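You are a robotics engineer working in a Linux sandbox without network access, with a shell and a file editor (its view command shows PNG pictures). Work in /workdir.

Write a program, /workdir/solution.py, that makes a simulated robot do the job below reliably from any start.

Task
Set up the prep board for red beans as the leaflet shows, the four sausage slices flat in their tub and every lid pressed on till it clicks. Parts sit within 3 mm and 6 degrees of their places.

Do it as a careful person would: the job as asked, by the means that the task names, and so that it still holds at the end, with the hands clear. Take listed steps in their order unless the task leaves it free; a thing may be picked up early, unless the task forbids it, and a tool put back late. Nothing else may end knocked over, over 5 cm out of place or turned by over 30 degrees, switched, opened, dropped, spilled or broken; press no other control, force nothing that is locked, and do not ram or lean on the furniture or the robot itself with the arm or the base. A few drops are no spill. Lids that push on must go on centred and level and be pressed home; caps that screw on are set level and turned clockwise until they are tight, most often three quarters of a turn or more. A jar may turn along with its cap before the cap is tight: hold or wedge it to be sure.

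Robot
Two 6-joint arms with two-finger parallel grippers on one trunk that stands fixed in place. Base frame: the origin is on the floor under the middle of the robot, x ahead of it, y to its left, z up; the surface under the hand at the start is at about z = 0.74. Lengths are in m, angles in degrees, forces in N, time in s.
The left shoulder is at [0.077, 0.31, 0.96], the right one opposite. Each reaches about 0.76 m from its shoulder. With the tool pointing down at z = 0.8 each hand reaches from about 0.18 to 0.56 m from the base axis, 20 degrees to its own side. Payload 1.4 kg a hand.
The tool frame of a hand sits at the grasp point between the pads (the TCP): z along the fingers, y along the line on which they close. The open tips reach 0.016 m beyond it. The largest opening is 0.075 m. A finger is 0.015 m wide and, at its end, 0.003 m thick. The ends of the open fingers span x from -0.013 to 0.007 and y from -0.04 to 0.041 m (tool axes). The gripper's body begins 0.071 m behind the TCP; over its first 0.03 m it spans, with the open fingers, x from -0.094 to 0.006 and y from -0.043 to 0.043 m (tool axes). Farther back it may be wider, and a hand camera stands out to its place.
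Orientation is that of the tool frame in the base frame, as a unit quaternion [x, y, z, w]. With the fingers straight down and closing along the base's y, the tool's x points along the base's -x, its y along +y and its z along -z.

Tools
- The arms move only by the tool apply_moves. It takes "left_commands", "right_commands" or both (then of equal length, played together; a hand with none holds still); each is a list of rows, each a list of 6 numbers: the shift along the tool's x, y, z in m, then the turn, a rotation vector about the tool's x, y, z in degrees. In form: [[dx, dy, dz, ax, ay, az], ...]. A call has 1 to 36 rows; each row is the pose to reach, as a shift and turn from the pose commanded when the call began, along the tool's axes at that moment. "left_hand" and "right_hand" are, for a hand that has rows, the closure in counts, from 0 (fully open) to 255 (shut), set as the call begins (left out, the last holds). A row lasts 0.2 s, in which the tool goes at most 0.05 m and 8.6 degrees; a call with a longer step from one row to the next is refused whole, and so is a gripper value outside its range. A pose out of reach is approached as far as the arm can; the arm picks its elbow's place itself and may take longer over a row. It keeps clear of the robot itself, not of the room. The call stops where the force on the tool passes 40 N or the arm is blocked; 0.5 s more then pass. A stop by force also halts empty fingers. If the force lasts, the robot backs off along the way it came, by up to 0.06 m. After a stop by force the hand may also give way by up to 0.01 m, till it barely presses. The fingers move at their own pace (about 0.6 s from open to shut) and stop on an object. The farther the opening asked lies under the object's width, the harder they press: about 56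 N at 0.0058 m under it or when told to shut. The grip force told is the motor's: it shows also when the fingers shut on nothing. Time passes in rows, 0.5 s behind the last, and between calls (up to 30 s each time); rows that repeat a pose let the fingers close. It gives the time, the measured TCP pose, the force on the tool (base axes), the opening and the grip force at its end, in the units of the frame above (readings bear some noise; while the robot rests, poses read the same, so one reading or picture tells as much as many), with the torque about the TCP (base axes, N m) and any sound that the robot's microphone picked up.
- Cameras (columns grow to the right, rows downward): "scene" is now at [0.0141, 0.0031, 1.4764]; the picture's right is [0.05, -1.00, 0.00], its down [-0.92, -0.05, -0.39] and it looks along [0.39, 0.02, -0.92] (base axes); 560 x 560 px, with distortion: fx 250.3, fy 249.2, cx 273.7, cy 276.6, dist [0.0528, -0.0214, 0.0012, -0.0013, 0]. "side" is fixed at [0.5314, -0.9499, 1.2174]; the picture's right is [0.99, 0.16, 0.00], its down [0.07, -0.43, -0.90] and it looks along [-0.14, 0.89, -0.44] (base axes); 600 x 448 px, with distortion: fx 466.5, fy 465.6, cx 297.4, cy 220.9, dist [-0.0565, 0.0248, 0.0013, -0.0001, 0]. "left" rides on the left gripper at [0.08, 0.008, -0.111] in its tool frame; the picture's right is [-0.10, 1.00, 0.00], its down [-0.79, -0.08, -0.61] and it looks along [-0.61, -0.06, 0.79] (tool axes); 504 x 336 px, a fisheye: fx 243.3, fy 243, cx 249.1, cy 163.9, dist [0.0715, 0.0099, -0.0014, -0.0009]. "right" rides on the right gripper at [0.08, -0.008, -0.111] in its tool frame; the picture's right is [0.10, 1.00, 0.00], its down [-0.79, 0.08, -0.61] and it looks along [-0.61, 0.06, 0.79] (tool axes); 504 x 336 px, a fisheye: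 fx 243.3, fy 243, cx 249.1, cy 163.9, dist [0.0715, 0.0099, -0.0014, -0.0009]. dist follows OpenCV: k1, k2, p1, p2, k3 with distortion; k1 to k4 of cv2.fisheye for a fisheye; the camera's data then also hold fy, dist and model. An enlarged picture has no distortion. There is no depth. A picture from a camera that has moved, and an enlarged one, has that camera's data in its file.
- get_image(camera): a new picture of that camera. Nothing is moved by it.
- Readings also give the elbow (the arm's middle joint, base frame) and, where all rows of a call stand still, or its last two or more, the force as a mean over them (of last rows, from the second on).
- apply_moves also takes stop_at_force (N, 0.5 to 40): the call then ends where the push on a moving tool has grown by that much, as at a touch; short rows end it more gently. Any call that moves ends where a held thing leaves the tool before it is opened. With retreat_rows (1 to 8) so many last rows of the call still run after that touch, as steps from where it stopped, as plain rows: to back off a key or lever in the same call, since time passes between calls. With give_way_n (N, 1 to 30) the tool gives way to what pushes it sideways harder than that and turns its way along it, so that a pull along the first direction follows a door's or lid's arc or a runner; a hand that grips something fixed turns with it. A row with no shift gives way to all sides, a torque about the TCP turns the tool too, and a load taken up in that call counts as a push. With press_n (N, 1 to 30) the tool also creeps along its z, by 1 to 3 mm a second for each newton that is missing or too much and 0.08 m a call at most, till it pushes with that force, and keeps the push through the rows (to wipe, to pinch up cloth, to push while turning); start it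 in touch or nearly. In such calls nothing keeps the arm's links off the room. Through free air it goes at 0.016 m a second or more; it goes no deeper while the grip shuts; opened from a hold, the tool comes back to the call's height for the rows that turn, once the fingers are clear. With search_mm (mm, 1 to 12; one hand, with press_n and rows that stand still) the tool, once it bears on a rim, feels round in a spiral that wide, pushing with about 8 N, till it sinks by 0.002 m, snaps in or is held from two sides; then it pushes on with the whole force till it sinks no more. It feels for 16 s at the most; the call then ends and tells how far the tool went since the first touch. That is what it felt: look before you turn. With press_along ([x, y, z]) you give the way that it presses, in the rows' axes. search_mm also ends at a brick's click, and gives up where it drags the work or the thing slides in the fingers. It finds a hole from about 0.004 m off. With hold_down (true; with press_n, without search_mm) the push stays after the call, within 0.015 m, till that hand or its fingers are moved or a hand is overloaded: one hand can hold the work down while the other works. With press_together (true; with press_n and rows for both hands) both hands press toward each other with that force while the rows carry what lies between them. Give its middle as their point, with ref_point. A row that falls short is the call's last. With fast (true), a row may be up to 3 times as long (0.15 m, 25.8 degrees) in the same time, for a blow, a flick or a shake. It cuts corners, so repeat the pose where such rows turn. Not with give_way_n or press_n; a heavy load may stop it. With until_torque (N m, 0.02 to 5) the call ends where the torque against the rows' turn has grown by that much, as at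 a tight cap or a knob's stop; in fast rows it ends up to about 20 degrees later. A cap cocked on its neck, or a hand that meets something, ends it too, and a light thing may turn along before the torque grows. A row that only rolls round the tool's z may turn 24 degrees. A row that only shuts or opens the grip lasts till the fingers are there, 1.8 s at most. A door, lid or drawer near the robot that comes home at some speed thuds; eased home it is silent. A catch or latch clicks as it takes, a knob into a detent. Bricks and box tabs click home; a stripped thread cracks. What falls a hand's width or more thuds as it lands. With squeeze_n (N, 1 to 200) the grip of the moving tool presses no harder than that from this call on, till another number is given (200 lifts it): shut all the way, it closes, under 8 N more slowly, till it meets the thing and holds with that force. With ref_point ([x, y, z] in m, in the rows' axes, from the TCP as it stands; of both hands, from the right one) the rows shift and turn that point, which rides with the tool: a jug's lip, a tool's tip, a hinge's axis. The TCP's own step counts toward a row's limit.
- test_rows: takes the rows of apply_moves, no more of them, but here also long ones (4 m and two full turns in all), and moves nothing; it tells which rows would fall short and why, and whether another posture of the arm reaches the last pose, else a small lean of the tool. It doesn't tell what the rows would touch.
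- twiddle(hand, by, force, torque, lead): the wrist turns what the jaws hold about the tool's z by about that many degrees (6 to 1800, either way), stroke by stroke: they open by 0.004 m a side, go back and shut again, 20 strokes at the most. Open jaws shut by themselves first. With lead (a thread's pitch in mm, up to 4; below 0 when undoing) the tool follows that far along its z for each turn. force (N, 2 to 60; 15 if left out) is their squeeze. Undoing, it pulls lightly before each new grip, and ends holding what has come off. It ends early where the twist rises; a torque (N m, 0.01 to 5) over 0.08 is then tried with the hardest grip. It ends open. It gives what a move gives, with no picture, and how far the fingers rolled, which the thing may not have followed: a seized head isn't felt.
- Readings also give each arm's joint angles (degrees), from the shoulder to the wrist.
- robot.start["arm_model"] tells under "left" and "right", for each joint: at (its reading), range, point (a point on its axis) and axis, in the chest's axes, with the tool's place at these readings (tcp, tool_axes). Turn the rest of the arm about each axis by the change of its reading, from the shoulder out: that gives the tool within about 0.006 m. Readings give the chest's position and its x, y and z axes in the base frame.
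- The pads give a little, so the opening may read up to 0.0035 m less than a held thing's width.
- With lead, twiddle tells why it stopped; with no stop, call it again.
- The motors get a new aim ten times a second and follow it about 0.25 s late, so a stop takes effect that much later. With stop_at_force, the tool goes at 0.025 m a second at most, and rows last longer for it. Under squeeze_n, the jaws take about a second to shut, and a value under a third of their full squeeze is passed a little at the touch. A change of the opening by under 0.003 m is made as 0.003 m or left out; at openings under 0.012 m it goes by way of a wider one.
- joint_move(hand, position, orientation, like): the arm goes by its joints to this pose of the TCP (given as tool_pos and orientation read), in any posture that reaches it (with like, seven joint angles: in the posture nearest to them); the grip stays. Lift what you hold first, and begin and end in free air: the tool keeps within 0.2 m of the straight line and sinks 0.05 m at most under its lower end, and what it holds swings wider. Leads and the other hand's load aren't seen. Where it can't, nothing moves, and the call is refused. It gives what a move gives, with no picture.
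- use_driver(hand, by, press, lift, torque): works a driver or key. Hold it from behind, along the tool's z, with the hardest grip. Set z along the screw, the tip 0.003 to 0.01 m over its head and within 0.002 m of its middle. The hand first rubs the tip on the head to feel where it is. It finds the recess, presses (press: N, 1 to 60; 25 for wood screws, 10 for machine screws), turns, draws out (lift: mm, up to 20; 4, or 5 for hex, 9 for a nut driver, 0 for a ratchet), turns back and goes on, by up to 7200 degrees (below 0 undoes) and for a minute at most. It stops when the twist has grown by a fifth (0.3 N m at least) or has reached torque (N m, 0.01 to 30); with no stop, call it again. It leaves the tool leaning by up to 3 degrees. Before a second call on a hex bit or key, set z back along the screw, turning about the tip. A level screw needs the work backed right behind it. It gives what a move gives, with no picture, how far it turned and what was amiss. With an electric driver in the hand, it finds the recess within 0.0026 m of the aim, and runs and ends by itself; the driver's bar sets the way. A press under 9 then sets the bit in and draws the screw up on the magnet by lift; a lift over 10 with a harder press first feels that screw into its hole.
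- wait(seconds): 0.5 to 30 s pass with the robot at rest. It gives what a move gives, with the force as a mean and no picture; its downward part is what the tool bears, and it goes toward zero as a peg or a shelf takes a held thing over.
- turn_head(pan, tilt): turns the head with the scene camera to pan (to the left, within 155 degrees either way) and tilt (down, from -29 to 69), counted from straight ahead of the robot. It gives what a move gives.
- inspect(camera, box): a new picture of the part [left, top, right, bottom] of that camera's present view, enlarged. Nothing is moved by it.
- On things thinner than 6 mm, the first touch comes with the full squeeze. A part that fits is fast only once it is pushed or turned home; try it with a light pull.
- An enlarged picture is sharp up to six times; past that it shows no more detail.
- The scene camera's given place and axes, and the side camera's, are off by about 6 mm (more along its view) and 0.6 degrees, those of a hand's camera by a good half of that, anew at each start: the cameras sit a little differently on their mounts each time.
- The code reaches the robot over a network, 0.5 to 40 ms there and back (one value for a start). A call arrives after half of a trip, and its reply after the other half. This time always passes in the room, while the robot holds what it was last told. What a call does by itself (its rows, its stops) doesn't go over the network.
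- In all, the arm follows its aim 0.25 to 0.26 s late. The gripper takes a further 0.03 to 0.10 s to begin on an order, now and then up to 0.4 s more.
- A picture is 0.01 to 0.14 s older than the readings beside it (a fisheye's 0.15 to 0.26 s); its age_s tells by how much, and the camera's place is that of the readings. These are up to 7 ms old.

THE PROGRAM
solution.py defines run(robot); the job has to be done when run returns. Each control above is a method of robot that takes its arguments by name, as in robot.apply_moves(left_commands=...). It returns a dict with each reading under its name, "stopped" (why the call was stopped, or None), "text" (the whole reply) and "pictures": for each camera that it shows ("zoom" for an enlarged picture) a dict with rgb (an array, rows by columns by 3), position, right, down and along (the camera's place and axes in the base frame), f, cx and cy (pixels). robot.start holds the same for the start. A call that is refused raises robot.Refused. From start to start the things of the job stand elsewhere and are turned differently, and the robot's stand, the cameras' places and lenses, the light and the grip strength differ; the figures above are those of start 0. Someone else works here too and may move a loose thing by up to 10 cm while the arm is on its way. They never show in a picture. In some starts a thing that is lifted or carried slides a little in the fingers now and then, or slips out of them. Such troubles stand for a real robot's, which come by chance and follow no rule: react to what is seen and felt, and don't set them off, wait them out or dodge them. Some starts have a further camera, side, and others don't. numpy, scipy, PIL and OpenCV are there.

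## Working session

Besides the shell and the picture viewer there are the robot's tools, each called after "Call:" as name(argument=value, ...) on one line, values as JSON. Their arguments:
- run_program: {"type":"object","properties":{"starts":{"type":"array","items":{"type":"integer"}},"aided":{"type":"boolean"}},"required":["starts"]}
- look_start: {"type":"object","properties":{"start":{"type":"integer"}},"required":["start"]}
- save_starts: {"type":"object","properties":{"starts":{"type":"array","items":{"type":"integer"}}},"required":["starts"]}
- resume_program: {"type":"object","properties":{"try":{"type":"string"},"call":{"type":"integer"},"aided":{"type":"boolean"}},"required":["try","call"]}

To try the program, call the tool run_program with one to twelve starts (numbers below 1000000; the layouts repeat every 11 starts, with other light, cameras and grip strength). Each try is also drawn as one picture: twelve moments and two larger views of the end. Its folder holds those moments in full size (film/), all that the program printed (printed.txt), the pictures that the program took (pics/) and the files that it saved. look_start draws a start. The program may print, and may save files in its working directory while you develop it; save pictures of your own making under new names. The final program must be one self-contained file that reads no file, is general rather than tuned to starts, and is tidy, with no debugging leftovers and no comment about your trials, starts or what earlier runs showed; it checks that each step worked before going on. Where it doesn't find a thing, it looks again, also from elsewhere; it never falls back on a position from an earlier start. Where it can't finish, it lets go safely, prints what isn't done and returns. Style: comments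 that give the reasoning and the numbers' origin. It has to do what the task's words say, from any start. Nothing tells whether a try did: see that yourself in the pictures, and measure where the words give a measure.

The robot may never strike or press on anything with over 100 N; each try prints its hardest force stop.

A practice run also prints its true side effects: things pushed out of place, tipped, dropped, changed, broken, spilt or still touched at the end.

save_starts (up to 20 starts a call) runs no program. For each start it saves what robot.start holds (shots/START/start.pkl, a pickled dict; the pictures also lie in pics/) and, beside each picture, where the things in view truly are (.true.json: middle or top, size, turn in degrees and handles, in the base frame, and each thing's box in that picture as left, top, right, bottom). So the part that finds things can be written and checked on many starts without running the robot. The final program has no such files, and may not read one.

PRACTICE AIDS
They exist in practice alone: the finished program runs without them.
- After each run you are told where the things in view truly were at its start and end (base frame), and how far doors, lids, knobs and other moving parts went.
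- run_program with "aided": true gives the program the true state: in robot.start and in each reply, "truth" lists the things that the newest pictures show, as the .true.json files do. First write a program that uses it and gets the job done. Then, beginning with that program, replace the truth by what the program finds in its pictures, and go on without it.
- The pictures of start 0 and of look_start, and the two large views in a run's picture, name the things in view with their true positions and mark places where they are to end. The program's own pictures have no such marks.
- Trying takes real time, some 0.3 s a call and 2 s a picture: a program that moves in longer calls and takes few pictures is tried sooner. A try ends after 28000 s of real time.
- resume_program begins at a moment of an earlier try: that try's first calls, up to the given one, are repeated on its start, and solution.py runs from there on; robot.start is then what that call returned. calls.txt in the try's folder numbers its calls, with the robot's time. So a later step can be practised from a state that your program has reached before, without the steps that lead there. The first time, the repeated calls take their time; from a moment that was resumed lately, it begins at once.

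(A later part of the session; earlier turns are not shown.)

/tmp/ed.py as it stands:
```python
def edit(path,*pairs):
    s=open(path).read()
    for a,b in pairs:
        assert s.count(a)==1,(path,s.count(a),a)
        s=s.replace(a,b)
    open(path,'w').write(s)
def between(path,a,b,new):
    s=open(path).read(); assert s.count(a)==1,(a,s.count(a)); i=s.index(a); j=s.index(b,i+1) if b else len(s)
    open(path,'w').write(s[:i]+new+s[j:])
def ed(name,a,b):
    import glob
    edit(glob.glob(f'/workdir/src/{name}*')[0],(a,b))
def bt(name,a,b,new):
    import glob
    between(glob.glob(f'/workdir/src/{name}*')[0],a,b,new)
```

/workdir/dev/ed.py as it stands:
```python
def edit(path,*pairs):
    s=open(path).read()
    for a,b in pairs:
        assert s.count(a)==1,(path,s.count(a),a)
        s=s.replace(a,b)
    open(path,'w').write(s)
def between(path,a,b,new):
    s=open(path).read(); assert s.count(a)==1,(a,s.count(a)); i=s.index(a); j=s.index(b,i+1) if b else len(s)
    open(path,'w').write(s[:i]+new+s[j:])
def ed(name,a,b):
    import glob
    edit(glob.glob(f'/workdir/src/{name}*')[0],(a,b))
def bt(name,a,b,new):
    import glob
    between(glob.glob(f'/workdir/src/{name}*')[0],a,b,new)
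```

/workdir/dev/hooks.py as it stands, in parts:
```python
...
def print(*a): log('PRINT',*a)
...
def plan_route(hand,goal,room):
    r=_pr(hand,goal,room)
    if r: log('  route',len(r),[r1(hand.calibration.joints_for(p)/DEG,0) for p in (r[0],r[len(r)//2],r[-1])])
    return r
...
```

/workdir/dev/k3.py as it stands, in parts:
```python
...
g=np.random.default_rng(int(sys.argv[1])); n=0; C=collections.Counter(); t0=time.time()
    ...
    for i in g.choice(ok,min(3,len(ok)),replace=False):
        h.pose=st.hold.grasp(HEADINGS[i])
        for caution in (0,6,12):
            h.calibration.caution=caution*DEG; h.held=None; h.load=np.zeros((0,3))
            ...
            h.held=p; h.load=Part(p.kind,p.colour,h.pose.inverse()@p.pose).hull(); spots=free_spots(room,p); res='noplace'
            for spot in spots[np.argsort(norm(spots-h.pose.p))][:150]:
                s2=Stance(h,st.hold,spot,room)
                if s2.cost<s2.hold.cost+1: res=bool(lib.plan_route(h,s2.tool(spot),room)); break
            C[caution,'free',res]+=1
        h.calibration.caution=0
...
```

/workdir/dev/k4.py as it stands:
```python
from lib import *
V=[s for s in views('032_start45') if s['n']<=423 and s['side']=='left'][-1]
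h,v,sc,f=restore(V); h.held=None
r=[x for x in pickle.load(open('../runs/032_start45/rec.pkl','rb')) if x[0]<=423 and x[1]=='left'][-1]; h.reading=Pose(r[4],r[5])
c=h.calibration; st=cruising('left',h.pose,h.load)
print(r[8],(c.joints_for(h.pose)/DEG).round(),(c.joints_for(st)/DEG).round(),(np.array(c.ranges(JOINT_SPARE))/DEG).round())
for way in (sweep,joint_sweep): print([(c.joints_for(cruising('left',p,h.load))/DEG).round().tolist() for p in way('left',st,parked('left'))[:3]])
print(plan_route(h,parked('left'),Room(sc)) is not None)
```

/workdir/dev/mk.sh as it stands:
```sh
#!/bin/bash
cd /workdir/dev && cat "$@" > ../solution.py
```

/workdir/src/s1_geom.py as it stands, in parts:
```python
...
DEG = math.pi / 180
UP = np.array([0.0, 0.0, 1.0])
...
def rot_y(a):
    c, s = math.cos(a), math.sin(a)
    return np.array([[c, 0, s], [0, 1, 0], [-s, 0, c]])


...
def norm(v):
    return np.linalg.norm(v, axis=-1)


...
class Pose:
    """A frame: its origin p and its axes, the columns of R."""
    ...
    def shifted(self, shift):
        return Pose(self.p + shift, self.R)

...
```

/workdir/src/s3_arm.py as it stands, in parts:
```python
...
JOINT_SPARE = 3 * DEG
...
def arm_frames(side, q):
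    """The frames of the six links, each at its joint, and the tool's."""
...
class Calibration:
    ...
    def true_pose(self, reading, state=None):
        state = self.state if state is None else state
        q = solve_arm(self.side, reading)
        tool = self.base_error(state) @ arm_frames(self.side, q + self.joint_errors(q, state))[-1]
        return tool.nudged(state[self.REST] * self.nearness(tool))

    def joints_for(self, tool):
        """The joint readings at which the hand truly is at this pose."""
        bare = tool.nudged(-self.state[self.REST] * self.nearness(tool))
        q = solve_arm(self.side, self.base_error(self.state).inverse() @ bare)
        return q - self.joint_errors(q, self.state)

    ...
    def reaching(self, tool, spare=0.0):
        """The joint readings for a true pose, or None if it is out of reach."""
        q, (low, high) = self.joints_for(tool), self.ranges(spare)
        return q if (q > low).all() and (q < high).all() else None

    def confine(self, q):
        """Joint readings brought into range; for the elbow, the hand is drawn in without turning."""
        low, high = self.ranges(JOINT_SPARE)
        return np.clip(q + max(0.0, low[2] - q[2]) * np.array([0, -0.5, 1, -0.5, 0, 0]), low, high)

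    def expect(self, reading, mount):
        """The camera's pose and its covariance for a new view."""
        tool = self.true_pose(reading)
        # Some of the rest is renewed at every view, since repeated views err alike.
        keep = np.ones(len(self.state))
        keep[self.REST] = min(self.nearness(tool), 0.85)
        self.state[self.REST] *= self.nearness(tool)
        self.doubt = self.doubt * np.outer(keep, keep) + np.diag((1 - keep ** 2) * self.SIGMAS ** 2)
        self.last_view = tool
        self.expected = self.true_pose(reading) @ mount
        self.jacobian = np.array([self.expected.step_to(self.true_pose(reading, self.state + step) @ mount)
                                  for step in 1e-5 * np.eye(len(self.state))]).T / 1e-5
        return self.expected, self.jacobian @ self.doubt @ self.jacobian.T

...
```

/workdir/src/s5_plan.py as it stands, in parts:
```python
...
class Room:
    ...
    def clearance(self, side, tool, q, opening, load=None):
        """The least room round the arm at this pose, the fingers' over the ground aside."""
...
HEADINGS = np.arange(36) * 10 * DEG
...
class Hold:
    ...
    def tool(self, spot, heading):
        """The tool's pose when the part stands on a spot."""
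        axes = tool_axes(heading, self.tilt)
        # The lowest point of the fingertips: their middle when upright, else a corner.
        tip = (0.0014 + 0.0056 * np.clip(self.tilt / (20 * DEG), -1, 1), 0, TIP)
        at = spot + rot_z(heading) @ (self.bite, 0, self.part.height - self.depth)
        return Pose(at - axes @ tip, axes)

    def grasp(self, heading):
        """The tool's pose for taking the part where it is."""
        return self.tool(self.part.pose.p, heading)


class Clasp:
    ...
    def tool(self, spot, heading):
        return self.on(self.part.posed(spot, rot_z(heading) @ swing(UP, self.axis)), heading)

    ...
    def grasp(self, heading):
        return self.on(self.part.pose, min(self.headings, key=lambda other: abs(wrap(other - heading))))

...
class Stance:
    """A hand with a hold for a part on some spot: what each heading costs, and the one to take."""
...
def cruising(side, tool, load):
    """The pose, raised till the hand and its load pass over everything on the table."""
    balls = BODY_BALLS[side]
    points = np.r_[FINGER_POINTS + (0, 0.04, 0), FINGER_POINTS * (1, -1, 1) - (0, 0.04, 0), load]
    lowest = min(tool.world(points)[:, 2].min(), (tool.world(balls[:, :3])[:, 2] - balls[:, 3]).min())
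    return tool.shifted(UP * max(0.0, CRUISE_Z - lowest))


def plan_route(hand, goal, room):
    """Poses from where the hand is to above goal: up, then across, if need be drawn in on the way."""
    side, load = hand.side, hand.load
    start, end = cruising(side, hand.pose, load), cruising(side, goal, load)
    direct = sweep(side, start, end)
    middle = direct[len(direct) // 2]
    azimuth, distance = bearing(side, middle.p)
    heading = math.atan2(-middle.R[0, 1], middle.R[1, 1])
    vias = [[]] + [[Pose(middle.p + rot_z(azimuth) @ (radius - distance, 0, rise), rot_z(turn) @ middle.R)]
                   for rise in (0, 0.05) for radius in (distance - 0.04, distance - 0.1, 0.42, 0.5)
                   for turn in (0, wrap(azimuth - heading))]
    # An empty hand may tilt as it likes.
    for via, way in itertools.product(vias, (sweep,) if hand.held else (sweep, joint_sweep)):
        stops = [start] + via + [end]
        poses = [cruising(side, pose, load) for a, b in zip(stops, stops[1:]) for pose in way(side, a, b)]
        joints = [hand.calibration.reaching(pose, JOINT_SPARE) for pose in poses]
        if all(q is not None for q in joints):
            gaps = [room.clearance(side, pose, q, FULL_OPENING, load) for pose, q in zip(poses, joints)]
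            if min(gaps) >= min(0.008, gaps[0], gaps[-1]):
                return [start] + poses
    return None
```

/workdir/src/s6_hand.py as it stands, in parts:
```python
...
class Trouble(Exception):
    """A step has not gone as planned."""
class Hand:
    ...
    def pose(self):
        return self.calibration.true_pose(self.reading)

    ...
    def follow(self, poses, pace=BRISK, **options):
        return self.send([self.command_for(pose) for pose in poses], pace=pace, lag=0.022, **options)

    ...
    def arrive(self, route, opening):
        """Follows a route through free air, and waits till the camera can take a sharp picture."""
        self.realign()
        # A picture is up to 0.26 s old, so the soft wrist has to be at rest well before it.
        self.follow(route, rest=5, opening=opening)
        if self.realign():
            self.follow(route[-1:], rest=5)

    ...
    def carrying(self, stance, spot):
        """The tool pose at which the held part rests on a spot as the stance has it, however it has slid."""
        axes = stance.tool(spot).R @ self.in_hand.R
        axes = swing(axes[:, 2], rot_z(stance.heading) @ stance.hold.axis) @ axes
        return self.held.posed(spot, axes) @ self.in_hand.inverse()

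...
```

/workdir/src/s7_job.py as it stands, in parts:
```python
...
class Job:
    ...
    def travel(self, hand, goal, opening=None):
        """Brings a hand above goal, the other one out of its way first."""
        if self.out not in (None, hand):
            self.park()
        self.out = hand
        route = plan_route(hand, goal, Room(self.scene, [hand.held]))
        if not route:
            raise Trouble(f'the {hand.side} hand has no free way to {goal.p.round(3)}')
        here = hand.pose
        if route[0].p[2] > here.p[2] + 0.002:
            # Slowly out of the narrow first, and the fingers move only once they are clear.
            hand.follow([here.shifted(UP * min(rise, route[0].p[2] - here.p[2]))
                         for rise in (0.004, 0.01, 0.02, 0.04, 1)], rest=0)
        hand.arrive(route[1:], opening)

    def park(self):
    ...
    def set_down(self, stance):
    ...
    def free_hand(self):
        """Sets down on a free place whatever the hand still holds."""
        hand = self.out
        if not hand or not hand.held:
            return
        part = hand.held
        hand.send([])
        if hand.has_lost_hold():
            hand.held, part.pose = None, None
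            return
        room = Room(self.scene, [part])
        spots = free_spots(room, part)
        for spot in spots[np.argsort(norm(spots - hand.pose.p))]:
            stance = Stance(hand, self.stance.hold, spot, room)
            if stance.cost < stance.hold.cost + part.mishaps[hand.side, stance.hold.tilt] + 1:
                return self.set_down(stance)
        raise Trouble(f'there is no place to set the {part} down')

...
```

```bash
cd /workdir/dev; python3 - <<'E'
from ed import *
ed('s3','''    def expect(self, reading, mount):''','''    def within_reach(self, tool):
        """A true pose, or where the hand comes to instead if that is out of reach."""
        if self.reaching(tool, JOINT_SPARE) is not None:
            return tool
        return self.true_pose(arm_frames(self.side, self.confine(self.joints_for(tool)))[-1])

    def expect(self, reading, mount):''')
ed('s5','''    start, end = cruising(side, hand.pose, load), cruising(side, goal, load)
''','''    # In following a part that has turned in its fingers, the hand may have got to where it can't rise straight.
    start, end = hand.calibration.within_reach(cruising(side, hand.pose, load)), cruising(side, goal, load)
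''')
bt('s7','        here = hand.pose\n        if route[0]','        hand.arrive(','''        here = hand.pose
        height = route[0].p[2] - here.p[2]
        if height > 0.002:
            # Slowly out of the narrow first, and the fingers move only once they are clear.
            hand.follow([here.shifted(UP * min(rise, height)) for rise in (0.004, 0.01, 0.02, 0.04)] + route[:1],
                        rest=0)
''')
bt('s7','        for spot in spots[np.argsort(norm(spots - hand.pose.p))]:',"        raise Trouble(f'there is no place",'''        hold = self.stance.hold
        least = hold.cost + part.mishaps[hand.side, hold.tilt]
        # The nearest place at which the hand has ease; failing that, the nearest at all.
        for most, spot in itertools.product((least + 1, math.inf), spots[np.argsort(norm(spots - hand.pose.p))]):
            stance = Stance(hand, hold, spot, room)
            if stance.cost < most and plan_route(hand, hand.carrying(stance, spot), room):
                return self.set_down(stance)
''')
edit('k3.py',("""            for spot in spots[np.argsort(norm(spots-h.pose.p))][:150]:
                s2=Stance(h,st.hold,spot,room)
                if s2.cost<s2.hold.cost+1: res=bool(lib.plan_route(h,s2.tool(spot),room)); break
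""","""            for most,spot in itertools.product((st.hold.cost+1,math.inf),spots[np.argsort(norm(spots-h.pose.p))]):
                s2=Stance(h,st.hold,spot,room)
                if s2.cost<most:
                    res=bool(lib.plan_route(h,s2.tool(spot),room))
                    if res: break
"""),("        h.pose=st.hold.grasp(HEADINGS[i])\n","""        h.pose=st.hold.grasp(HEADINGS[i]); slid=g.choice([0,-15,-30,15])
        h.pose=h.pose@Pose(R=rot_y(slid*DEG))
        if h.calibration.reaching(h.pose,JOINT_SPARE) is None or room.clearance(h.side,h.pose,h.calibration.joints_for(h.pose),st.opening)<0: continue
"""))
E
python3 k4.py | tail -1; python3 tidy.py; export OMP_NUM_THREADS=1 OPENBLAS_NUM_THREADS=1; timeout 500 python3 k3.py 0 > k3a.out 2>&1 & timeout 500 python3 k3.py 1; wait; cat k3a.out
```

```text
True
unused import numpy
unused def run
unused arg edges eye
unused arg crossing grow
['    """The prep board. Its pose is that of the middle of its top face; x runs', 'def run(robot):']
[((0, 'free', True), 705), ((0, 'park', True), 705), ((12, 'free', False), 1), ((12, 'free', True), 704), ((12, 'park', True), 705), ((6, 'free', False), 1), ((6, 'free', True), 704), ((6, 'park', True), 705)]
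[((0, 'free', True), 579), ((0, 'park', True), 579), ((12, 'free', True), 579), ((12, 'park', True), 579), ((6, 'free', True), 579), ((6, 'park', True), 579)]
```

```bash
cd /workdir/dev; ./mk.sh ../src/s*.py; cd ..; python3 -c "
import solution; print('imports')"; rm -rf __pycache__; md5sum solution.py; cp solution.py dev/final_046.py; python3 -c "print([s%11 for s in [20001,20002,20003,20004,20005,20006,20007,20008,20009,20010,20011]])"
```

```text
imports
c57c4eaa79da446b6573f0d2b5886876  solution.py
[3, 4, 5, 6, 7, 8, 9, 10, 0, 1, 2]
```

Call:
run_program(starts=[20001,20002,20003,20004,20005,20006,20007,20008,20009,20010,20011], aided=false)

```text
start 20001: the program ran to its end; ended at 1082 s after 528 calls; force stops 0; side effects: none; picture: runs/046_start20001/film.png
truly, at the start (base frame, m): prep board middle [0.449, -0.002, 0.751], turned 6.0 degrees; celery tub middle [0.694, 0.234, 0.77], turned 101.0 degrees; pepper tub middle [0.363, 0.323, 0.77], turned 133.0 degrees; onion tub middle [0.664, 0.383, 0.77], turned 155.0 degrees; sausage tub middle [0.462, 0.158, 0.77], turned -29.0 degrees; cajun seasoning jar middle [0.511, 0.308, 0.768], turned 41.0 degrees; black pepper jar middle [0.692, 0.145, 0.768], turned -93.0 degrees; bouillon jar middle [0.459, 0.495, 0.768], turned -171.0 degrees; thyme jar middle [0.364, 0.194, 0.768], turned 41.0 degrees; thick sausage slice middle [0.553, -0.261, 0.75], turned -85.0 degrees; thick sausage slice middle [0.585, -0.352, 0.746], turned -8.0 degrees; thick sausage slice middle [0.39, -0.283, 0.746], turned -80.0 degrees; thick sausage slice middle [0.673, -0.023, 0.746], turned -40.0 degrees; tub lid middle [0.674, -0.238, 0.747], turned 115.0 degrees; tub lid middle [0.751,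 -0.393, 0.747], turned 78.0 degrees; tub lid middle [0.444, -0.392, 0.747], turned 35.0 degrees
truly, at the end (base frame, m): prep board middle [0.449, -0.002, 0.751], turned 6.0 degrees; celery tub middle [0.325, 0.029, 0.778], turned 71.0 degrees; pepper tub middle [0.406, 0.036, 0.778], turned 128.0 degrees; onion tub middle [0.484, 0.045, 0.778], turned 135.0 degrees; sausage tub middle [0.564, 0.052, 0.778], turned -39.0 degrees; cajun seasoning jar middle [0.333, -0.049, 0.776], turned 8.0 degrees; black pepper jar middle [0.412, -0.041, 0.776], turned 6.0 degrees; bouillon jar middle [0.492, -0.033, 0.776], turned 6.0 degrees; thyme jar middle [0.571, -0.025, 0.776], turned 5.0 degrees; thick sausage slice middle [0.565, 0.051, 0.796], turned -46.0 degrees; thick sausage slice middle [0.564, 0.052, 0.783], turned 42.0 degrees; thick sausage slice middle [0.565, 0.052, 0.758], turned -89.0 degrees; thick sausage slice middle [0.567, 0.053, 0.771], turned -40.0 degrees; tub lid middle [0.325, 0.029, 0.807], turned 145.0 degrees; tub lid middle [0.406, 0.036, 0.807], turned 106.0 degrees; tub lid middle [0.484, 0.045, 0.807], turned 55.0 degrees

start 20002: the program ran to its end; ended at 1089 s after 519 calls; force stops 0; side effects: none; picture: runs/046_start20002/film.png
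truly, at the start (base frame, m): prep board middle [0.457, -0.002, 0.751], turned -6.0 degrees; celery tub middle [0.506, 0.371, 0.77], turned -66.0 degrees; pepper tub middle [0.375, 0.213, 0.77], turned 59.0 degrees; onion tub middle [0.615, 0.158, 0.77], turned -8.0 degrees; sausage tub middle [0.724, 0.371, 0.77], turned -94.0 degrees; cajun seasoning jar middle [0.527, 0.173, 0.768], turned -42.0 degrees; black pepper jar middle [0.512, 0.477, 0.768], turned 97.0 degrees; bouillon jar middle [0.292, 0.267, 0.768], turned -121.0 degrees; thyme jar middle [0.642, 0.364, 0.768], turned -57.0 degrees; thick sausage slice middle [0.464, -0.4, 0.746], turned 6.0 degrees; thick sausage slice middle [0.647, -0.153, 0.746], turned -140.0 degrees; thick sausage slice middle [0.384, -0.144, 0.746], turned 126.0 degrees; thick sausage slice middle [0.536, -0.244, 0.75], turned 87.0 degrees; tub lid middle [0.282, -0.265, 0.747], turned -134.0 degrees; tub lid middle [0.676, -0.396, 0.747], turned -102.0 degrees; tub lid middle [0.734, -0.506, 0.747], turned 86.0 degrees
truly, at the end (base frame, m): prep board middle [0.457, -0.002, 0.751], turned -6.0 degrees; celery tub middle [0.341, 0.052, 0.778], turned -76.0 degrees; pepper tub middle [0.421, 0.044, 0.778], turned 69.0 degrees; onion tub middle [0.5, 0.037, 0.778], turned -31.0 degrees; sausage tub middle [0.581, 0.029, 0.778], turned -104.0 degrees; cajun seasoning jar middle [0.335, -0.027, 0.776], turned -2.0 degrees; black pepper jar middle [0.415, -0.034, 0.776], turned -5.0 degrees; bouillon jar middle [0.493, -0.041, 0.776], turned -5.0 degrees; thyme jar middle [0.573, -0.05, 0.776], turned -7.0 degrees; thick sausage slice middle [0.58, 0.029, 0.758], turned 56.0 degrees; thick sausage slice middle [0.581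, 0.029, 0.783], turned -139.0 degrees; thick sausage slice middle [0.581, 0.028, 0.771], turned 156.0 degrees; thick sausage slice middle [0.58, 0.029, 0.796], turned 117.0 degrees; tub lid middle [0.341, 0.052, 0.807], turned 166.0 degrees; tub lid middle [0.421, 0.044, 0.807], turned -82.0 degrees; tub lid middle [0.5, 0.037, 0.807], turned 128.0 degrees

start 20003: the program ran to its end; ended at 1246 s after 601 calls; force stops 0; side effects: none; picture: runs/046_start20003/film.png
truly, at the start (base frame, m): prep board middle [0.453, 0.022, 0.751], turned 37.0 degrees; celery tub middle [0.663, 0.318, 0.77], turned 38.0 degrees; pepper tub middle [0.561, 0.249, 0.77], turned -141.0 degrees; onion tub middle [0.538, 0.357, 0.77], turned -160.0 degrees; sausage tub middle [0.472, 0.273, 0.77], turned -167.0 degrees; cajun seasoning jar middle [0.398, 0.339, 0.768], turned 22.0 degrees; black pepper jar middle [0.446, 0.475, 0.768], turned 69.0 degrees; bouillon jar middle [0.742, 0.253, 0.768], turned 134.0 degrees; thyme jar middle [0.368, 0.256, 0.768], turned -134.0 degrees; thick sausage slice middle [0.613, -0.198, 0.746], turned 172.0 degrees; thick sausage slice middle [0.519, -0.42, 0.746], turned -109.0 degrees; thick sausage slice middle [0.51, -0.263, 0.751], turned 134.0 degrees; thick sausage slice middle [0.299, -0.291, 0.746], turned 102.0 degrees; tub lid middle [0.692, -0.366, 0.747], turned -21.0 degrees; tub lid middle [0.528, -0.546, 0.747], turned 9.0 degrees; tub lid middle [0.419, -0.481, 0.747], turned 50.0 degrees
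truly, at the end (base frame, m): prep board middle [0.453, 0.022, 0.751], turned 37.0 degrees; celery tub middle [0.332, -0.016, 0.778], turned -12.0 degrees; pepper tub middle [0.396, 0.032, 0.778], turned 129.0 degrees; onion tub middle [0.459, 0.08, 0.778], turned 140.0 degrees; sausage tub middle [0.523, 0.128, 0.778], turned -168.0 degrees; cajun seasoning jar middle [0.377, -0.077, 0.776], turned 38.0 degrees; black pepper jar middle [0.442, -0.029, 0.776], turned 35.0 degrees; bouillon jar middle [0.506, 0.018, 0.776], turned 37.0 degrees; thyme jar middle [0.57, 0.065, 0.776], turned 36.0 degrees; thick sausage slice middle [0.521, 0.129, 0.758], turned -48.0 degrees; thick sausage slice middle [0.523, 0.13, 0.771], turned 50.0 degrees; thick sausage slice middle [0.521, 0.129, 0.796], turned -123.0 degrees; thick sausage slice middle [0.52, 0.127, 0.783], turned 142.0 degrees; tub lid middle [0.332, -0.016, 0.807], turned 30.0 degrees; tub lid middle [0.396, 0.032, 0.807], turned 80.0 degrees; tub lid middle [0.459, 0.08, 0.807], turned 120.0 degrees

start 20004: the program ran to its end; ended at 1065 s after 518 calls; force stops 0; side effects: none; picture: runs/046_start20004/film.png
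truly, at the start (base frame, m): prep board middle [0.516, -0.118, 0.751], turned -89.0 degrees; celery tub middle [0.595, 0.295, 0.77], turned -165.0 degrees; pepper tub middle [0.412, 0.343, 0.77], turned -20.0 degrees; onion tub middle [0.505, 0.123, 0.77], turned -128.0 degrees; sausage tub middle [0.367, 0.144, 0.77], turned 83.0 degrees; cajun seasoning jar middle [0.682, 0.12, 0.768], turned 19.0 degrees; black pepper jar middle [0.727, 0.255, 0.768], turned 12.0 degrees; bouillon jar middle [0.64, -0.052, 0.768], turned 109.0 degrees; thyme jar middle [0.356, 0.034, 0.768], turned -19.0 degrees; thick sausage slice middle [0.364, -0.515, 0.746], turned 147.0 degrees; thick sausage slice middle [0.314, -0.176, 0.746], turned -150.0 degrees; thick sausage slice middle [0.601, -0.327, 0.746], turned -169.0 degrees; thick sausage slice middle [0.255, -0.303, 0.746], turned -113.0 degrees; tub lid middle [0.332, -0.254, 0.747], turned 10.0 degrees; tub lid middle [0.613, -0.468, 0.747], turned 44.0 degrees; tub lid middle [0.482, -0.523, 0.747], turned 89.0 degrees
truly, at the end (base frame, m): prep board middle [0.516, -0.118, 0.751], turned -89.0 degrees; celery tub middle [0.557, 0.004, 0.778], turned 145.0 degrees; pepper tub middle [0.559, -0.077, 0.778], turned -70.0 degrees; onion tub middle [0.56, -0.157, 0.778], turned -128.0 degrees; sausage tub middle [0.561, -0.236, 0.778], turned 33.0 degrees; cajun seasoning jar middle [0.479, 0.002, 0.776], turned -90.0 degrees; black pepper jar middle [0.48, -0.078, 0.776], turned -89.0 degrees; bouillon jar middle [0.481, -0.157, 0.776], turned -90.0 degrees; thyme jar middle [0.483, -0.239, 0.776], turned -90.0 degrees; thick sausage slice middle [0.561, -0.236, 0.758], turned -98.0 degrees; thick sausage slice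 middle [0.562, -0.237, 0.783], turned 151.0 degrees; thick sausage slice middle [0.56, -0.237, 0.771], turned -119.0 degrees; thick sausage slice middle [0.56, -0.235, 0.796], turned 67.0 degrees; tub lid middle [0.557, 0.004, 0.807], turned -10.0 degrees; tub lid middle [0.559, -0.077, 0.807], turned 133.0 degrees; tub lid middle [0.56, -0.157, 0.807], turned 179.0 degrees
Trouble: the sausage slice is not where it was.

start 20005: the program ran to its end; ended at 949 s after 483 calls; force stops 0; side effects: none; picture: runs/046_start20005/film.png
truly, at the start (base frame, m): prep board middle [0.438, 0.044, 0.751], turned -172.0 degrees; celery tub middle [0.696, 0.233, 0.77], turned -139.0 degrees; pepper tub middle [0.4, 0.33, 0.77], turned 59.0 degrees; onion tub middle [0.563, -0.146, 0.77], turned 4.0 degrees; sausage tub middle [0.634, 0.423, 0.77], turned -8.0 degrees; cajun seasoning jar middle [0.382, 0.194, 0.768], turned 164.0 degrees; black pepper jar middle [0.615, 0.208, 0.768], turned 22.0 degrees; bouillon jar middle [0.565, 0.351, 0.768], turned 18.0 degrees; thyme jar middle [0.531, 0.21, 0.768], turned -24.0 degrees; thick sausage slice middle [0.523, -0.488, 0.746], turned 78.0 degrees; thick sausage slice middle [0.29, -0.276, 0.746], turned -121.0 degrees; thick sausage slice middle [0.442, -0.305, 0.75], turned -135.0 degrees; thick sausage slice middle [0.431, -0.125, 0.746], turned 170.0 degrees; tub lid middle [0.644, -0.267, 0.747], turned -14.0 degrees; tub lid middle [0.751, -0.373, 0.747], turned -35.0 degrees; tub lid middle [0.387, -0.481, 0.747], turned 43.0 degrees
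truly, at the end (base frame, m): prep board middle [0.438, 0.044, 0.751], turned -172.0 degrees; celery tub middle [0.563, 0.019, 0.778], turned -158.0 degrees; pepper tub middle [0.483, 0.008, 0.778], turned 49.0 degrees; onion tub middle [0.404, -0.003, 0.778], turned 15.0 degrees; sausage tub middle [0.325, -0.013, 0.778], turned -57.0 degrees; cajun seasoning jar middle [0.551, 0.095, 0.776], turned -172.0 degrees; black pepper jar middle [0.472, 0.085, 0.776], turned -173.0 degrees; bouillon jar middle [0.395, 0.075, 0.776], turned -174.0 degrees; thyme jar middle [0.315, 0.064, 0.776], turned -175.0 degrees; thick sausage slice middle [0.325, -0.014, 0.758], turned 139.0 degrees; thick sausage slice middle [0.325, -0.013, 0.783], turned -161.0 degrees; thick sausage slice middle [0.325, -0.014, 0.796], turned -85.0 degrees; thick sausage slice middle [0.325, -0.015, 0.771], turned 180.0 degrees; tub lid middle [0.563, 0.019, 0.807], turned 16.0 degrees; tub lid middle [0.483, 0.008, 0.807], turned 5.0 degrees; tub lid middle [0.404, -0.003, 0.807], turned 84.0 degrees

start 20006: the program ran to its end; ended at 1168 s after 573 calls; force stops 0; side effects: none; picture: runs/046_start20006/film.png
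truly, at the start (base frame, m): prep board middle [0.448, 0.09, 0.751], turned 175.0 degrees; celery tub middle [0.784, 0.444, 0.77], turned -166.0 degrees; pepper tub middle [0.677, 0.241, 0.77], turned 61.0 degrees; onion tub middle [0.392, 0.373, 0.77], turned 46.0 degrees; sausage tub middle [0.458, 0.511, 0.77], turned -140.0 degrees; cajun seasoning jar middle [0.643, 0.602, 0.768], turned 180.0 degrees; black pepper jar middle [0.468, 0.242, 0.768], turned 80.0 degrees; bouillon jar middle [0.396, 0.593, 0.768], turned -67.0 degrees; thyme jar middle [0.667, 0.096, 0.768], turned -63.0 degrees; thick sausage slice middle [0.562, -0.411, 0.746], turned 172.0 degrees; thick sausage slice middle [0.536, -0.166, 0.75], turned 131.0 degrees; thick sausage slice middle [0.667, 0.026, 0.746], turned 44.0 degrees; thick sausage slice middle [0.417, -0.253, 0.746], turned 114.0 degrees; tub lid middle [0.707, -0.073, 0.747], turned 36.0 degrees; tub lid middle [0.687, -0.379, 0.747], turned -133.0 degrees; tub lid middle [0.531, -0.308, 0.747], turned 60.0 degrees
truly, at the end (base frame, m): prep board middle [0.448, 0.09, 0.751], turned 175.0 degrees; celery tub middle [0.565, 0.038, 0.778], turned -145.0 degrees; pepper tub middle [0.485, 0.046, 0.778], turned 50.0 degrees; onion tub middle [0.404, 0.051, 0.778], turned 36.0 degrees; sausage tub middle [0.324, 0.06, 0.778], turned -160.0 degrees; cajun seasoning jar middle [0.572, 0.116, 0.776], turned 175.0 degrees; black pepper jar middle [0.491, 0.122, 0.776], turned 175.0 degrees; bouillon jar middle [0.412, 0.129, 0.776], turned 176.0 degrees; thyme jar middle [0.332, 0.137, 0.776], turned 174.0 degrees; thick sausage slice middle [0.323, 0.059, 0.758], turned -138.0 degrees; thick sausage slice middle [0.324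, 0.059, 0.783], turned 142.0 degrees; thick sausage slice middle [0.32, 0.062, 0.771], turned -9.0 degrees; thick sausage slice middle [0.325, 0.061, 0.796], turned 154.0 degrees; tub lid middle [0.565, 0.038, 0.807], turned 36.0 degrees; tub lid middle [0.485, 0.046, 0.807], turned -112.0 degrees; tub lid middle [0.404, 0.051, 0.807], turned 60.0 degrees
Trouble: the right hand stopped in row 10 (right hand): the held thing left the tool.

start 20007: the program ran to its end; ended at 1258 s after 641 calls; force stops 0; side effects: none; picture: runs/046_start20007/film.png
truly, at the start (base frame, m): prep board middle [0.514, -0.135, 0.751], turned -94.0 degrees; celery tub middle [0.582, 0.08, 0.77], turned 179.0 degrees; pepper tub middle [0.521, 0.341, 0.77], turned -35.0 degrees; onion tub middle [0.353, 0.129, 0.77], turned -142.0 degrees; sausage tub middle [0.469, 0.117, 0.77], turned 102.0 degrees; cajun seasoning jar middle [0.32, 0.236, 0.768], turned 97.0 degrees; black pepper jar middle [0.558, 0.16, 0.768], turned -146.0 degrees; bouillon jar middle [0.667, 0.222, 0.768], turned -5.0 degrees; thyme jar middle [0.508, 0.254, 0.768], turned -37.0 degrees; thick sausage slice middle [0.747, -0.425, 0.746], turned -60.0 degrees; thick sausage slice middle [0.332, -0.344, 0.746], turned 25.0 degrees; thick sausage slice middle [0.435, -0.531, 0.746], turned 90.0 degrees; thick sausage slice middle [0.358, -0.003, 0.746], turned -89.0 degrees; tub lid middle [0.611, -0.369, 0.747], turned -88.0 degrees; tub lid middle [0.497, -0.652, 0.747], turned 45.0 degrees; tub lid middle [0.608, -0.65, 0.747], turned 83.0 degrees
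truly, at the end (base frame, m): prep board middle [0.514, -0.135, 0.751], turned -94.0 degrees; celery tub middle [0.565, -0.018, 0.778], turned -171.0 degrees; pepper tub middle [0.558, -0.099, 0.778], turned -135.0 degrees; onion tub middle [0.554, -0.178, 0.778], turned -152.0 degrees; sausage tub middle [0.548, -0.257, 0.778], turned 100.0 degrees; cajun seasoning jar middle [0.486, -0.014, 0.776], turned -95.0 degrees; black pepper jar middle [0.48, -0.093, 0.776], turned -94.0 degrees; bouillon jar middle [0.476, -0.172, 0.776], turned -95.0 degrees; thyme jar middle [0.47, -0.254, 0.776], turned -95.0 degrees; thick sausage slice middle [0.549, -0.258, 0.796], turned -42.0 degrees; thick sausage slice middle [0.546, -0.257, 0.771], turned 74.0 degrees; thick sausage slice middle [0.547, -0.258, 0.758], turned 118.0 degrees; thick sausage slice middle [0.546, -0.256, 0.783], turned -160.0 degrees; tub lid middle [0.565, -0.018, 0.807], turned -28.0 degrees; tub lid middle [0.558, -0.099, 0.807], turned 135.0 degrees; tub lid middle [0.554, -0.178, 0.807], turned 172.0 degrees
Trouble: the orange jar is not where it was.

start 20008: the program ran to its end; ended at 1060 s after 517 calls; force stops 0; side effects: none; picture: runs/046_start20008/film.png
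truly, at the start (base frame, m): prep board middle [0.509, 0.085, 0.751], turned -88.0 degrees; celery tub middle [0.7, 0.425, 0.77], turned 104.0 degrees; pepper tub middle [0.361, 0.31, 0.77], turned -113.0 degrees; onion tub middle [0.65, 0.196, 0.77], turned -100.0 degrees; sausage tub middle [0.593, 0.528, 0.77], turned -93.0 degrees; cajun seasoning jar middle [0.726, 0.52, 0.768], turned -44.0 degrees; black pepper jar middle [0.499, 0.332, 0.768], turned 87.0 degrees; bouillon jar middle [0.606, 0.375, 0.768], turned -6.0 degrees; thyme jar middle [0.494, 0.497, 0.768], turned 91.0 degrees; thick sausage slice middle [0.496, -0.301, 0.746], turned 7.0 degrees; thick sausage slice middle [0.366, 0.076, 0.746], turned -150.0 degrees; thick sausage slice middle [0.419, -0.144, 0.746], turned -47.0 degrees; thick sausage slice middle [0.294, 0.109, 0.746], turned -83.0 degrees; tub lid middle [0.657, -0.123, 0.747], turned 29.0 degrees; tub lid middle [0.641, -0.389, 0.747], turned -145.0 degrees; tub lid middle [0.38, -0.379, 0.747], turned -17.0 degrees
truly, at the end (base frame, m): prep board middle [0.51, 0.085, 0.751], turned -88.0 degrees; celery tub middle [0.548, 0.205, 0.778], turned 63.0 degrees; pepper tub middle [0.55, 0.127, 0.778], turned -173.0 degrees; onion tub middle [0.554, 0.046, 0.778], turned -130.0 degrees; sausage tub middle [0.557, -0.033, 0.778], turned 162.0 degrees; cajun seasoning jar middle [0.47, 0.204, 0.776], turned -89.0 degrees; black pepper jar middle [0.472, 0.124, 0.776], turned -86.0 degrees; bouillon jar middle [0.475, 0.044, 0.776], turned -87.0 degrees; thyme jar middle [0.478, -0.035, 0.776], turned -88.0 degrees; thick sausage slice middle [0.556, -0.033, 0.758], turned 103.0 degrees; thick sausage slice middle [0.556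, -0.036, 0.796], turned -155.0 degrees; thick sausage slice middle [0.557, -0.034, 0.783], turned -2.0 degrees; thick sausage slice middle [0.556, -0.034, 0.771], turned -108.0 degrees; tub lid middle [0.548, 0.205, 0.807], turned 61.0 degrees; tub lid middle [0.55, 0.127, 0.807], turned -86.0 degrees; tub lid middle [0.554, 0.046, 0.807], turned 72.0 degrees

start 20009: the program ran to its end; ended at 1118 s after 565 calls; force stops 0; side effects: none; picture: runs/046_start20009/film.png
truly, at the start (base frame, m): prep board middle [0.515, 0.129, 0.751], turned -91.0 degrees; celery tub middle [0.547, 0.467, 0.77], turned -88.0 degrees; pepper tub middle [0.704, 0.358, 0.77], turned -99.0 degrees; onion tub middle [0.661, 0.087, 0.77], turned 171.0 degrees; sausage tub middle [0.665, 0.484, 0.77], turned 124.0 degrees; cajun seasoning jar middle [0.539, 0.341, 0.768], turned 148.0 degrees; black pepper jar middle [0.362, 0.289, 0.768], turned -154.0 degrees; bouillon jar middle [0.407, 0.439, 0.768], turned 152.0 degrees; thyme jar middle [0.666, 0.206, 0.768], turned 4.0 degrees; thick sausage slice middle [0.356, -0.288, 0.746], turned 159.0 degrees; thick sausage slice middle [0.357, 0.043, 0.746], turned 145.0 degrees; thick sausage slice middle [0.657, -0.032, 0.746], turned -80.0 degrees; thick sausage slice middle [0.357, -0.212, 0.746], turned -132.0 degrees; tub lid middle [0.604, -0.127, 0.747], turned -92.0 degrees; tub lid middle [0.632, -0.434, 0.747], turned 105.0 degrees; tub lid middle [0.452, -0.359, 0.747], turned -108.0 degrees
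truly, at the end (base frame, m): prep board middle [0.515, 0.129, 0.751], turned -91.0 degrees; celery tub middle [0.559, 0.249, 0.778], turned -68.0 degrees; pepper tub middle [0.558, 0.169, 0.778], turned -138.0 degrees; onion tub middle [0.557, 0.088, 0.778], turned 142.0 degrees; sausage tub middle [0.554, 0.009, 0.778], turned 51.0 degrees; cajun seasoning jar middle [0.481, 0.25, 0.776], turned -91.0 degrees; black pepper jar middle [0.478, 0.169, 0.776], turned -90.0 degrees; bouillon jar middle [0.478, 0.089, 0.776], turned -91.0 degrees; thyme jar middle [0.477, 0.01, 0.776], turned -91.0 degrees; thick sausage slice middle [0.555, 0.008, 0.758], turned 179.0 degrees; thick sausage slice middle [0.555, 0.01, 0.783], turned 135.0 degrees; thick sausage slice middle [0.555, 0.009, 0.796], turned -79.0 degrees; thick sausage slice middle [0.552, 0.009, 0.771], turned -112.0 degrees; tub lid middle [0.559, 0.249, 0.807], turned 49.0 degrees; tub lid middle [0.558, 0.169, 0.807], turned 166.0 degrees; tub lid middle [0.557, 0.088, 0.807], turned -47.0 degrees
Trouble: the sausage slice is not where it was.

start 20010: the program ran to its end; ended at 1189 s after 570 calls; force stops 0; side effects: none; picture: runs/046_start20010/film.png
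truly, at the start (base frame, m): prep board middle [0.567, 0.129, 0.751], turned -90.0 degrees; celery tub middle [0.424, 0.383, 0.77], turned 139.0 degrees; pepper tub middle [0.387, 0.503, 0.77], turned 14.0 degrees; onion tub middle [0.686, 0.367, 0.77], turned -16.0 degrees; sausage tub middle [0.373, 0.243, 0.77], turned 48.0 degrees; cajun seasoning jar middle [0.47, 0.537, 0.768], turned 66.0 degrees; black pepper jar middle [0.503, 0.392, 0.768], turned 152.0 degrees; bouillon jar middle [0.5, 0.46, 0.768], turned -15.0 degrees; thyme jar middle [0.688, 0.041, 0.768], turned -123.0 degrees; thick sausage slice middle [0.337, 0.139, 0.746], turned 9.0 degrees; thick sausage slice middle [0.694, 0.161, 0.746], turned 26.0 degrees; thick sausage slice middle [0.356, -0.111, 0.746], turned 59.0 degrees; thick sausage slice middle [0.429, -0.405, 0.746], turned 142.0 degrees; tub lid middle [0.675, -0.1, 0.747], turned 106.0 degrees; tub lid middle [0.684, -0.248, 0.747], turned -145.0 degrees; tub lid middle [0.791, -0.363, 0.747], turned 68.0 degrees
truly, at the end (base frame, m): prep board middle [0.567, 0.129, 0.751], turned -90.0 degrees; celery tub middle [0.609, 0.25, 0.778], turned 129.0 degrees; pepper tub middle [0.61, 0.169, 0.778], turned -46.0 degrees; onion tub middle [0.61, 0.089, 0.778], turned -86.0 degrees; sausage tub middle [0.61, 0.009, 0.778], turned 59.0 degrees; cajun seasoning jar middle [0.531, 0.25, 0.776], turned -90.0 degrees; black pepper jar middle [0.531, 0.168, 0.776], turned -89.0 degrees; bouillon jar middle [0.532, 0.09, 0.776], turned -91.0 degrees; thyme jar middle [0.53, 0.009, 0.776], turned -91.0 degrees; thick sausage slice middle [0.612, 0.01, 0.758], turned -43.0 degrees; thick sausage slice middle [0.612, 0.009, 0.783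], turned 5.0 degrees; thick sausage slice middle [0.61, 0.009, 0.796], turned 81.0 degrees; thick sausage slice middle [0.614, 0.011, 0.771], turned -167.0 degrees; tub lid middle [0.609, 0.25, 0.807], turned 176.0 degrees; tub lid middle [0.61, 0.169, 0.807], turned -94.0 degrees; tub lid middle [0.61, 0.089, 0.807], turned 108.0 degrees
Trouble: the sausage slice is not where it was.

start 20011: the program ran to its end; ended at 1070 s after 513 calls; force stops 0; side effects: none; picture: runs/046_start20011/film.png
truly, at the start (base frame, m): prep board middle [0.431, -0.012, 0.751], turned -176.0 degrees; celery tub middle [0.343, 0.364, 0.77], turned 56.0 degrees; pepper tub middle [0.366, 0.14, 0.77], turned -16.0 degrees; onion tub middle [0.707, 0.389, 0.77], turned -75.0 degrees; sausage tub middle [0.49, 0.407, 0.77], turned -149.0 degrees; cajun seasoning jar middle [0.476, 0.198, 0.768], turned -157.0 degrees; black pepper jar middle [0.76, 0.238, 0.768], turned -154.0 degrees; bouillon jar middle [0.668, 0.069, 0.768], turned -45.0 degrees; thyme jar middle [0.639, 0.278, 0.768], turned -116.0 degrees; thick sausage slice middle [0.516, -0.517, 0.746], turned 40.0 degrees; thick sausage slice middle [0.664, -0.119, 0.746], turned 72.0 degrees; thick sausage slice middle [0.617, -0.29, 0.746], turned 154.0 degrees; thick sausage slice middle [0.304, -0.309, 0.746], turned 83.0 degrees; tub lid middle [0.563, -0.445, 0.747], turned 89.0 degrees; tub lid middle [0.735, -0.446, 0.747], turned -49.0 degrees; tub lid middle [0.393, -0.471, 0.747], turned 68.0 degrees
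truly, at the end (base frame, m): prep board middle [0.431, -0.012, 0.751], turned -176.0 degrees; celery tub middle [0.553, -0.046, 0.778], turned -44.0 degrees; pepper tub middle [0.474, -0.051, 0.778], turned -55.0 degrees; onion tub middle [0.394, -0.057, 0.778], turned -135.0 degrees; sausage tub middle [0.314, -0.061, 0.778], turned -158.0 degrees; cajun seasoning jar middle [0.547, 0.032, 0.776], turned -176.0 degrees; black pepper jar middle [0.468, 0.027, 0.776], turned -176.0 degrees; bouillon jar middle [0.389, 0.022, 0.776], turned -177.0 degrees; thyme jar middle [0.309, 0.016, 0.776], turned -173.0 degrees; thick sausage slice middle [0.314, -0.062, 0.758], turned 90.0 degrees; thick sausage slice middle [0.315, -0.061, 0.783], turned 103.0 degrees; thick sausage slice middle [0.314, -0.062, 0.796], turned -165.0 degrees; thick sausage slice middle [0.313, -0.061, 0.771], turned 61.0 degrees; tub lid middle [0.553, -0.046, 0.807], turned 129.0 degrees; tub lid middle [0.474, -0.051, 0.807], turned -10.0 degrees; tub lid middle [0.394, -0.057, 0.807], turned 108.0 degrees
```

```bash
cd /workdir; md5sum solution.py dev/final_046.py; wc -l solution.py; ls runs | grep '^046' ; ls runs/046_start20001/film; cat dev/mont.py
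```

```text
c57c4eaa79da446b6573f0d2b5886876  solution.py
c57c4eaa79da446b6573f0d2b5886876  dev/final_046.py
2680 solution.py
046_start20001
046_start20002
046_start20003
046_start20004
046_start20005
046_start20006
046_start20007
046_start20008
046_start20009
046_start20010
046_start20011
00_0s.png
01_40s.png
02_86s.png
03_145s.png
04_216s.png
05_298s.png
06_411s.png
07_545s.png
08_717s.png
09_863s.png
10_1023s.png
11_1082s.png
import sys
from PIL import Image
out,cols,w=sys.argv[1],int(sys.argv[2]),int(sys.argv[3]); ims=[Image.open(f).convert('RGB') for f in sys.argv[4:]]
ims=[m.resize((w,round(m.height*w/m.width)),Image.LANCZOS) if m.width!=w else m for m in ims]
rows=[ims[i:i+cols] for i in range(0,len(ims),cols)]; o=Image.new('RGB',(cols*w,sum(max(m.height for m in r) for r in rows))); y=0
for r in rows:
    for i,m in enumerate(r): o.paste(m,(i*w,y))
    y+=max(m.height for m in r)
o.save('/workdir/pics/'+out+'.png')
```

```bash
cd /workdir; python dev/mont.py c1 3 620 runs/046_start2000[1-6]/film/11_*.png; python dev/mont.py c2 3 620 runs/046_start2000[7-9]/film/11_*.png runs/046_start2001[01]/film/11_*.png; ls runs/046_start20001; for d in runs/046_start*; do echo $d; cat $d/printed.txt | head -20; done
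```

```text
calls.txt
film
film.png
pics
printed.txt
solution.py
runs/046_start20001
runs/046_start20002
runs/046_start20003
runs/046_start20004
Trouble: the sausage slice is not where it was.
runs/046_start20005
runs/046_start20006
Trouble: the right hand stopped in row 10 (right hand): the held thing left the tool.
runs/046_start20007
Trouble: the orange jar is not where it was.
runs/046_start20008
runs/046_start20009
Trouble: the sausage slice is not where it was.
runs/046_start20010
Trouble: the sausage slice is not where it was.
runs/046_start20011
```

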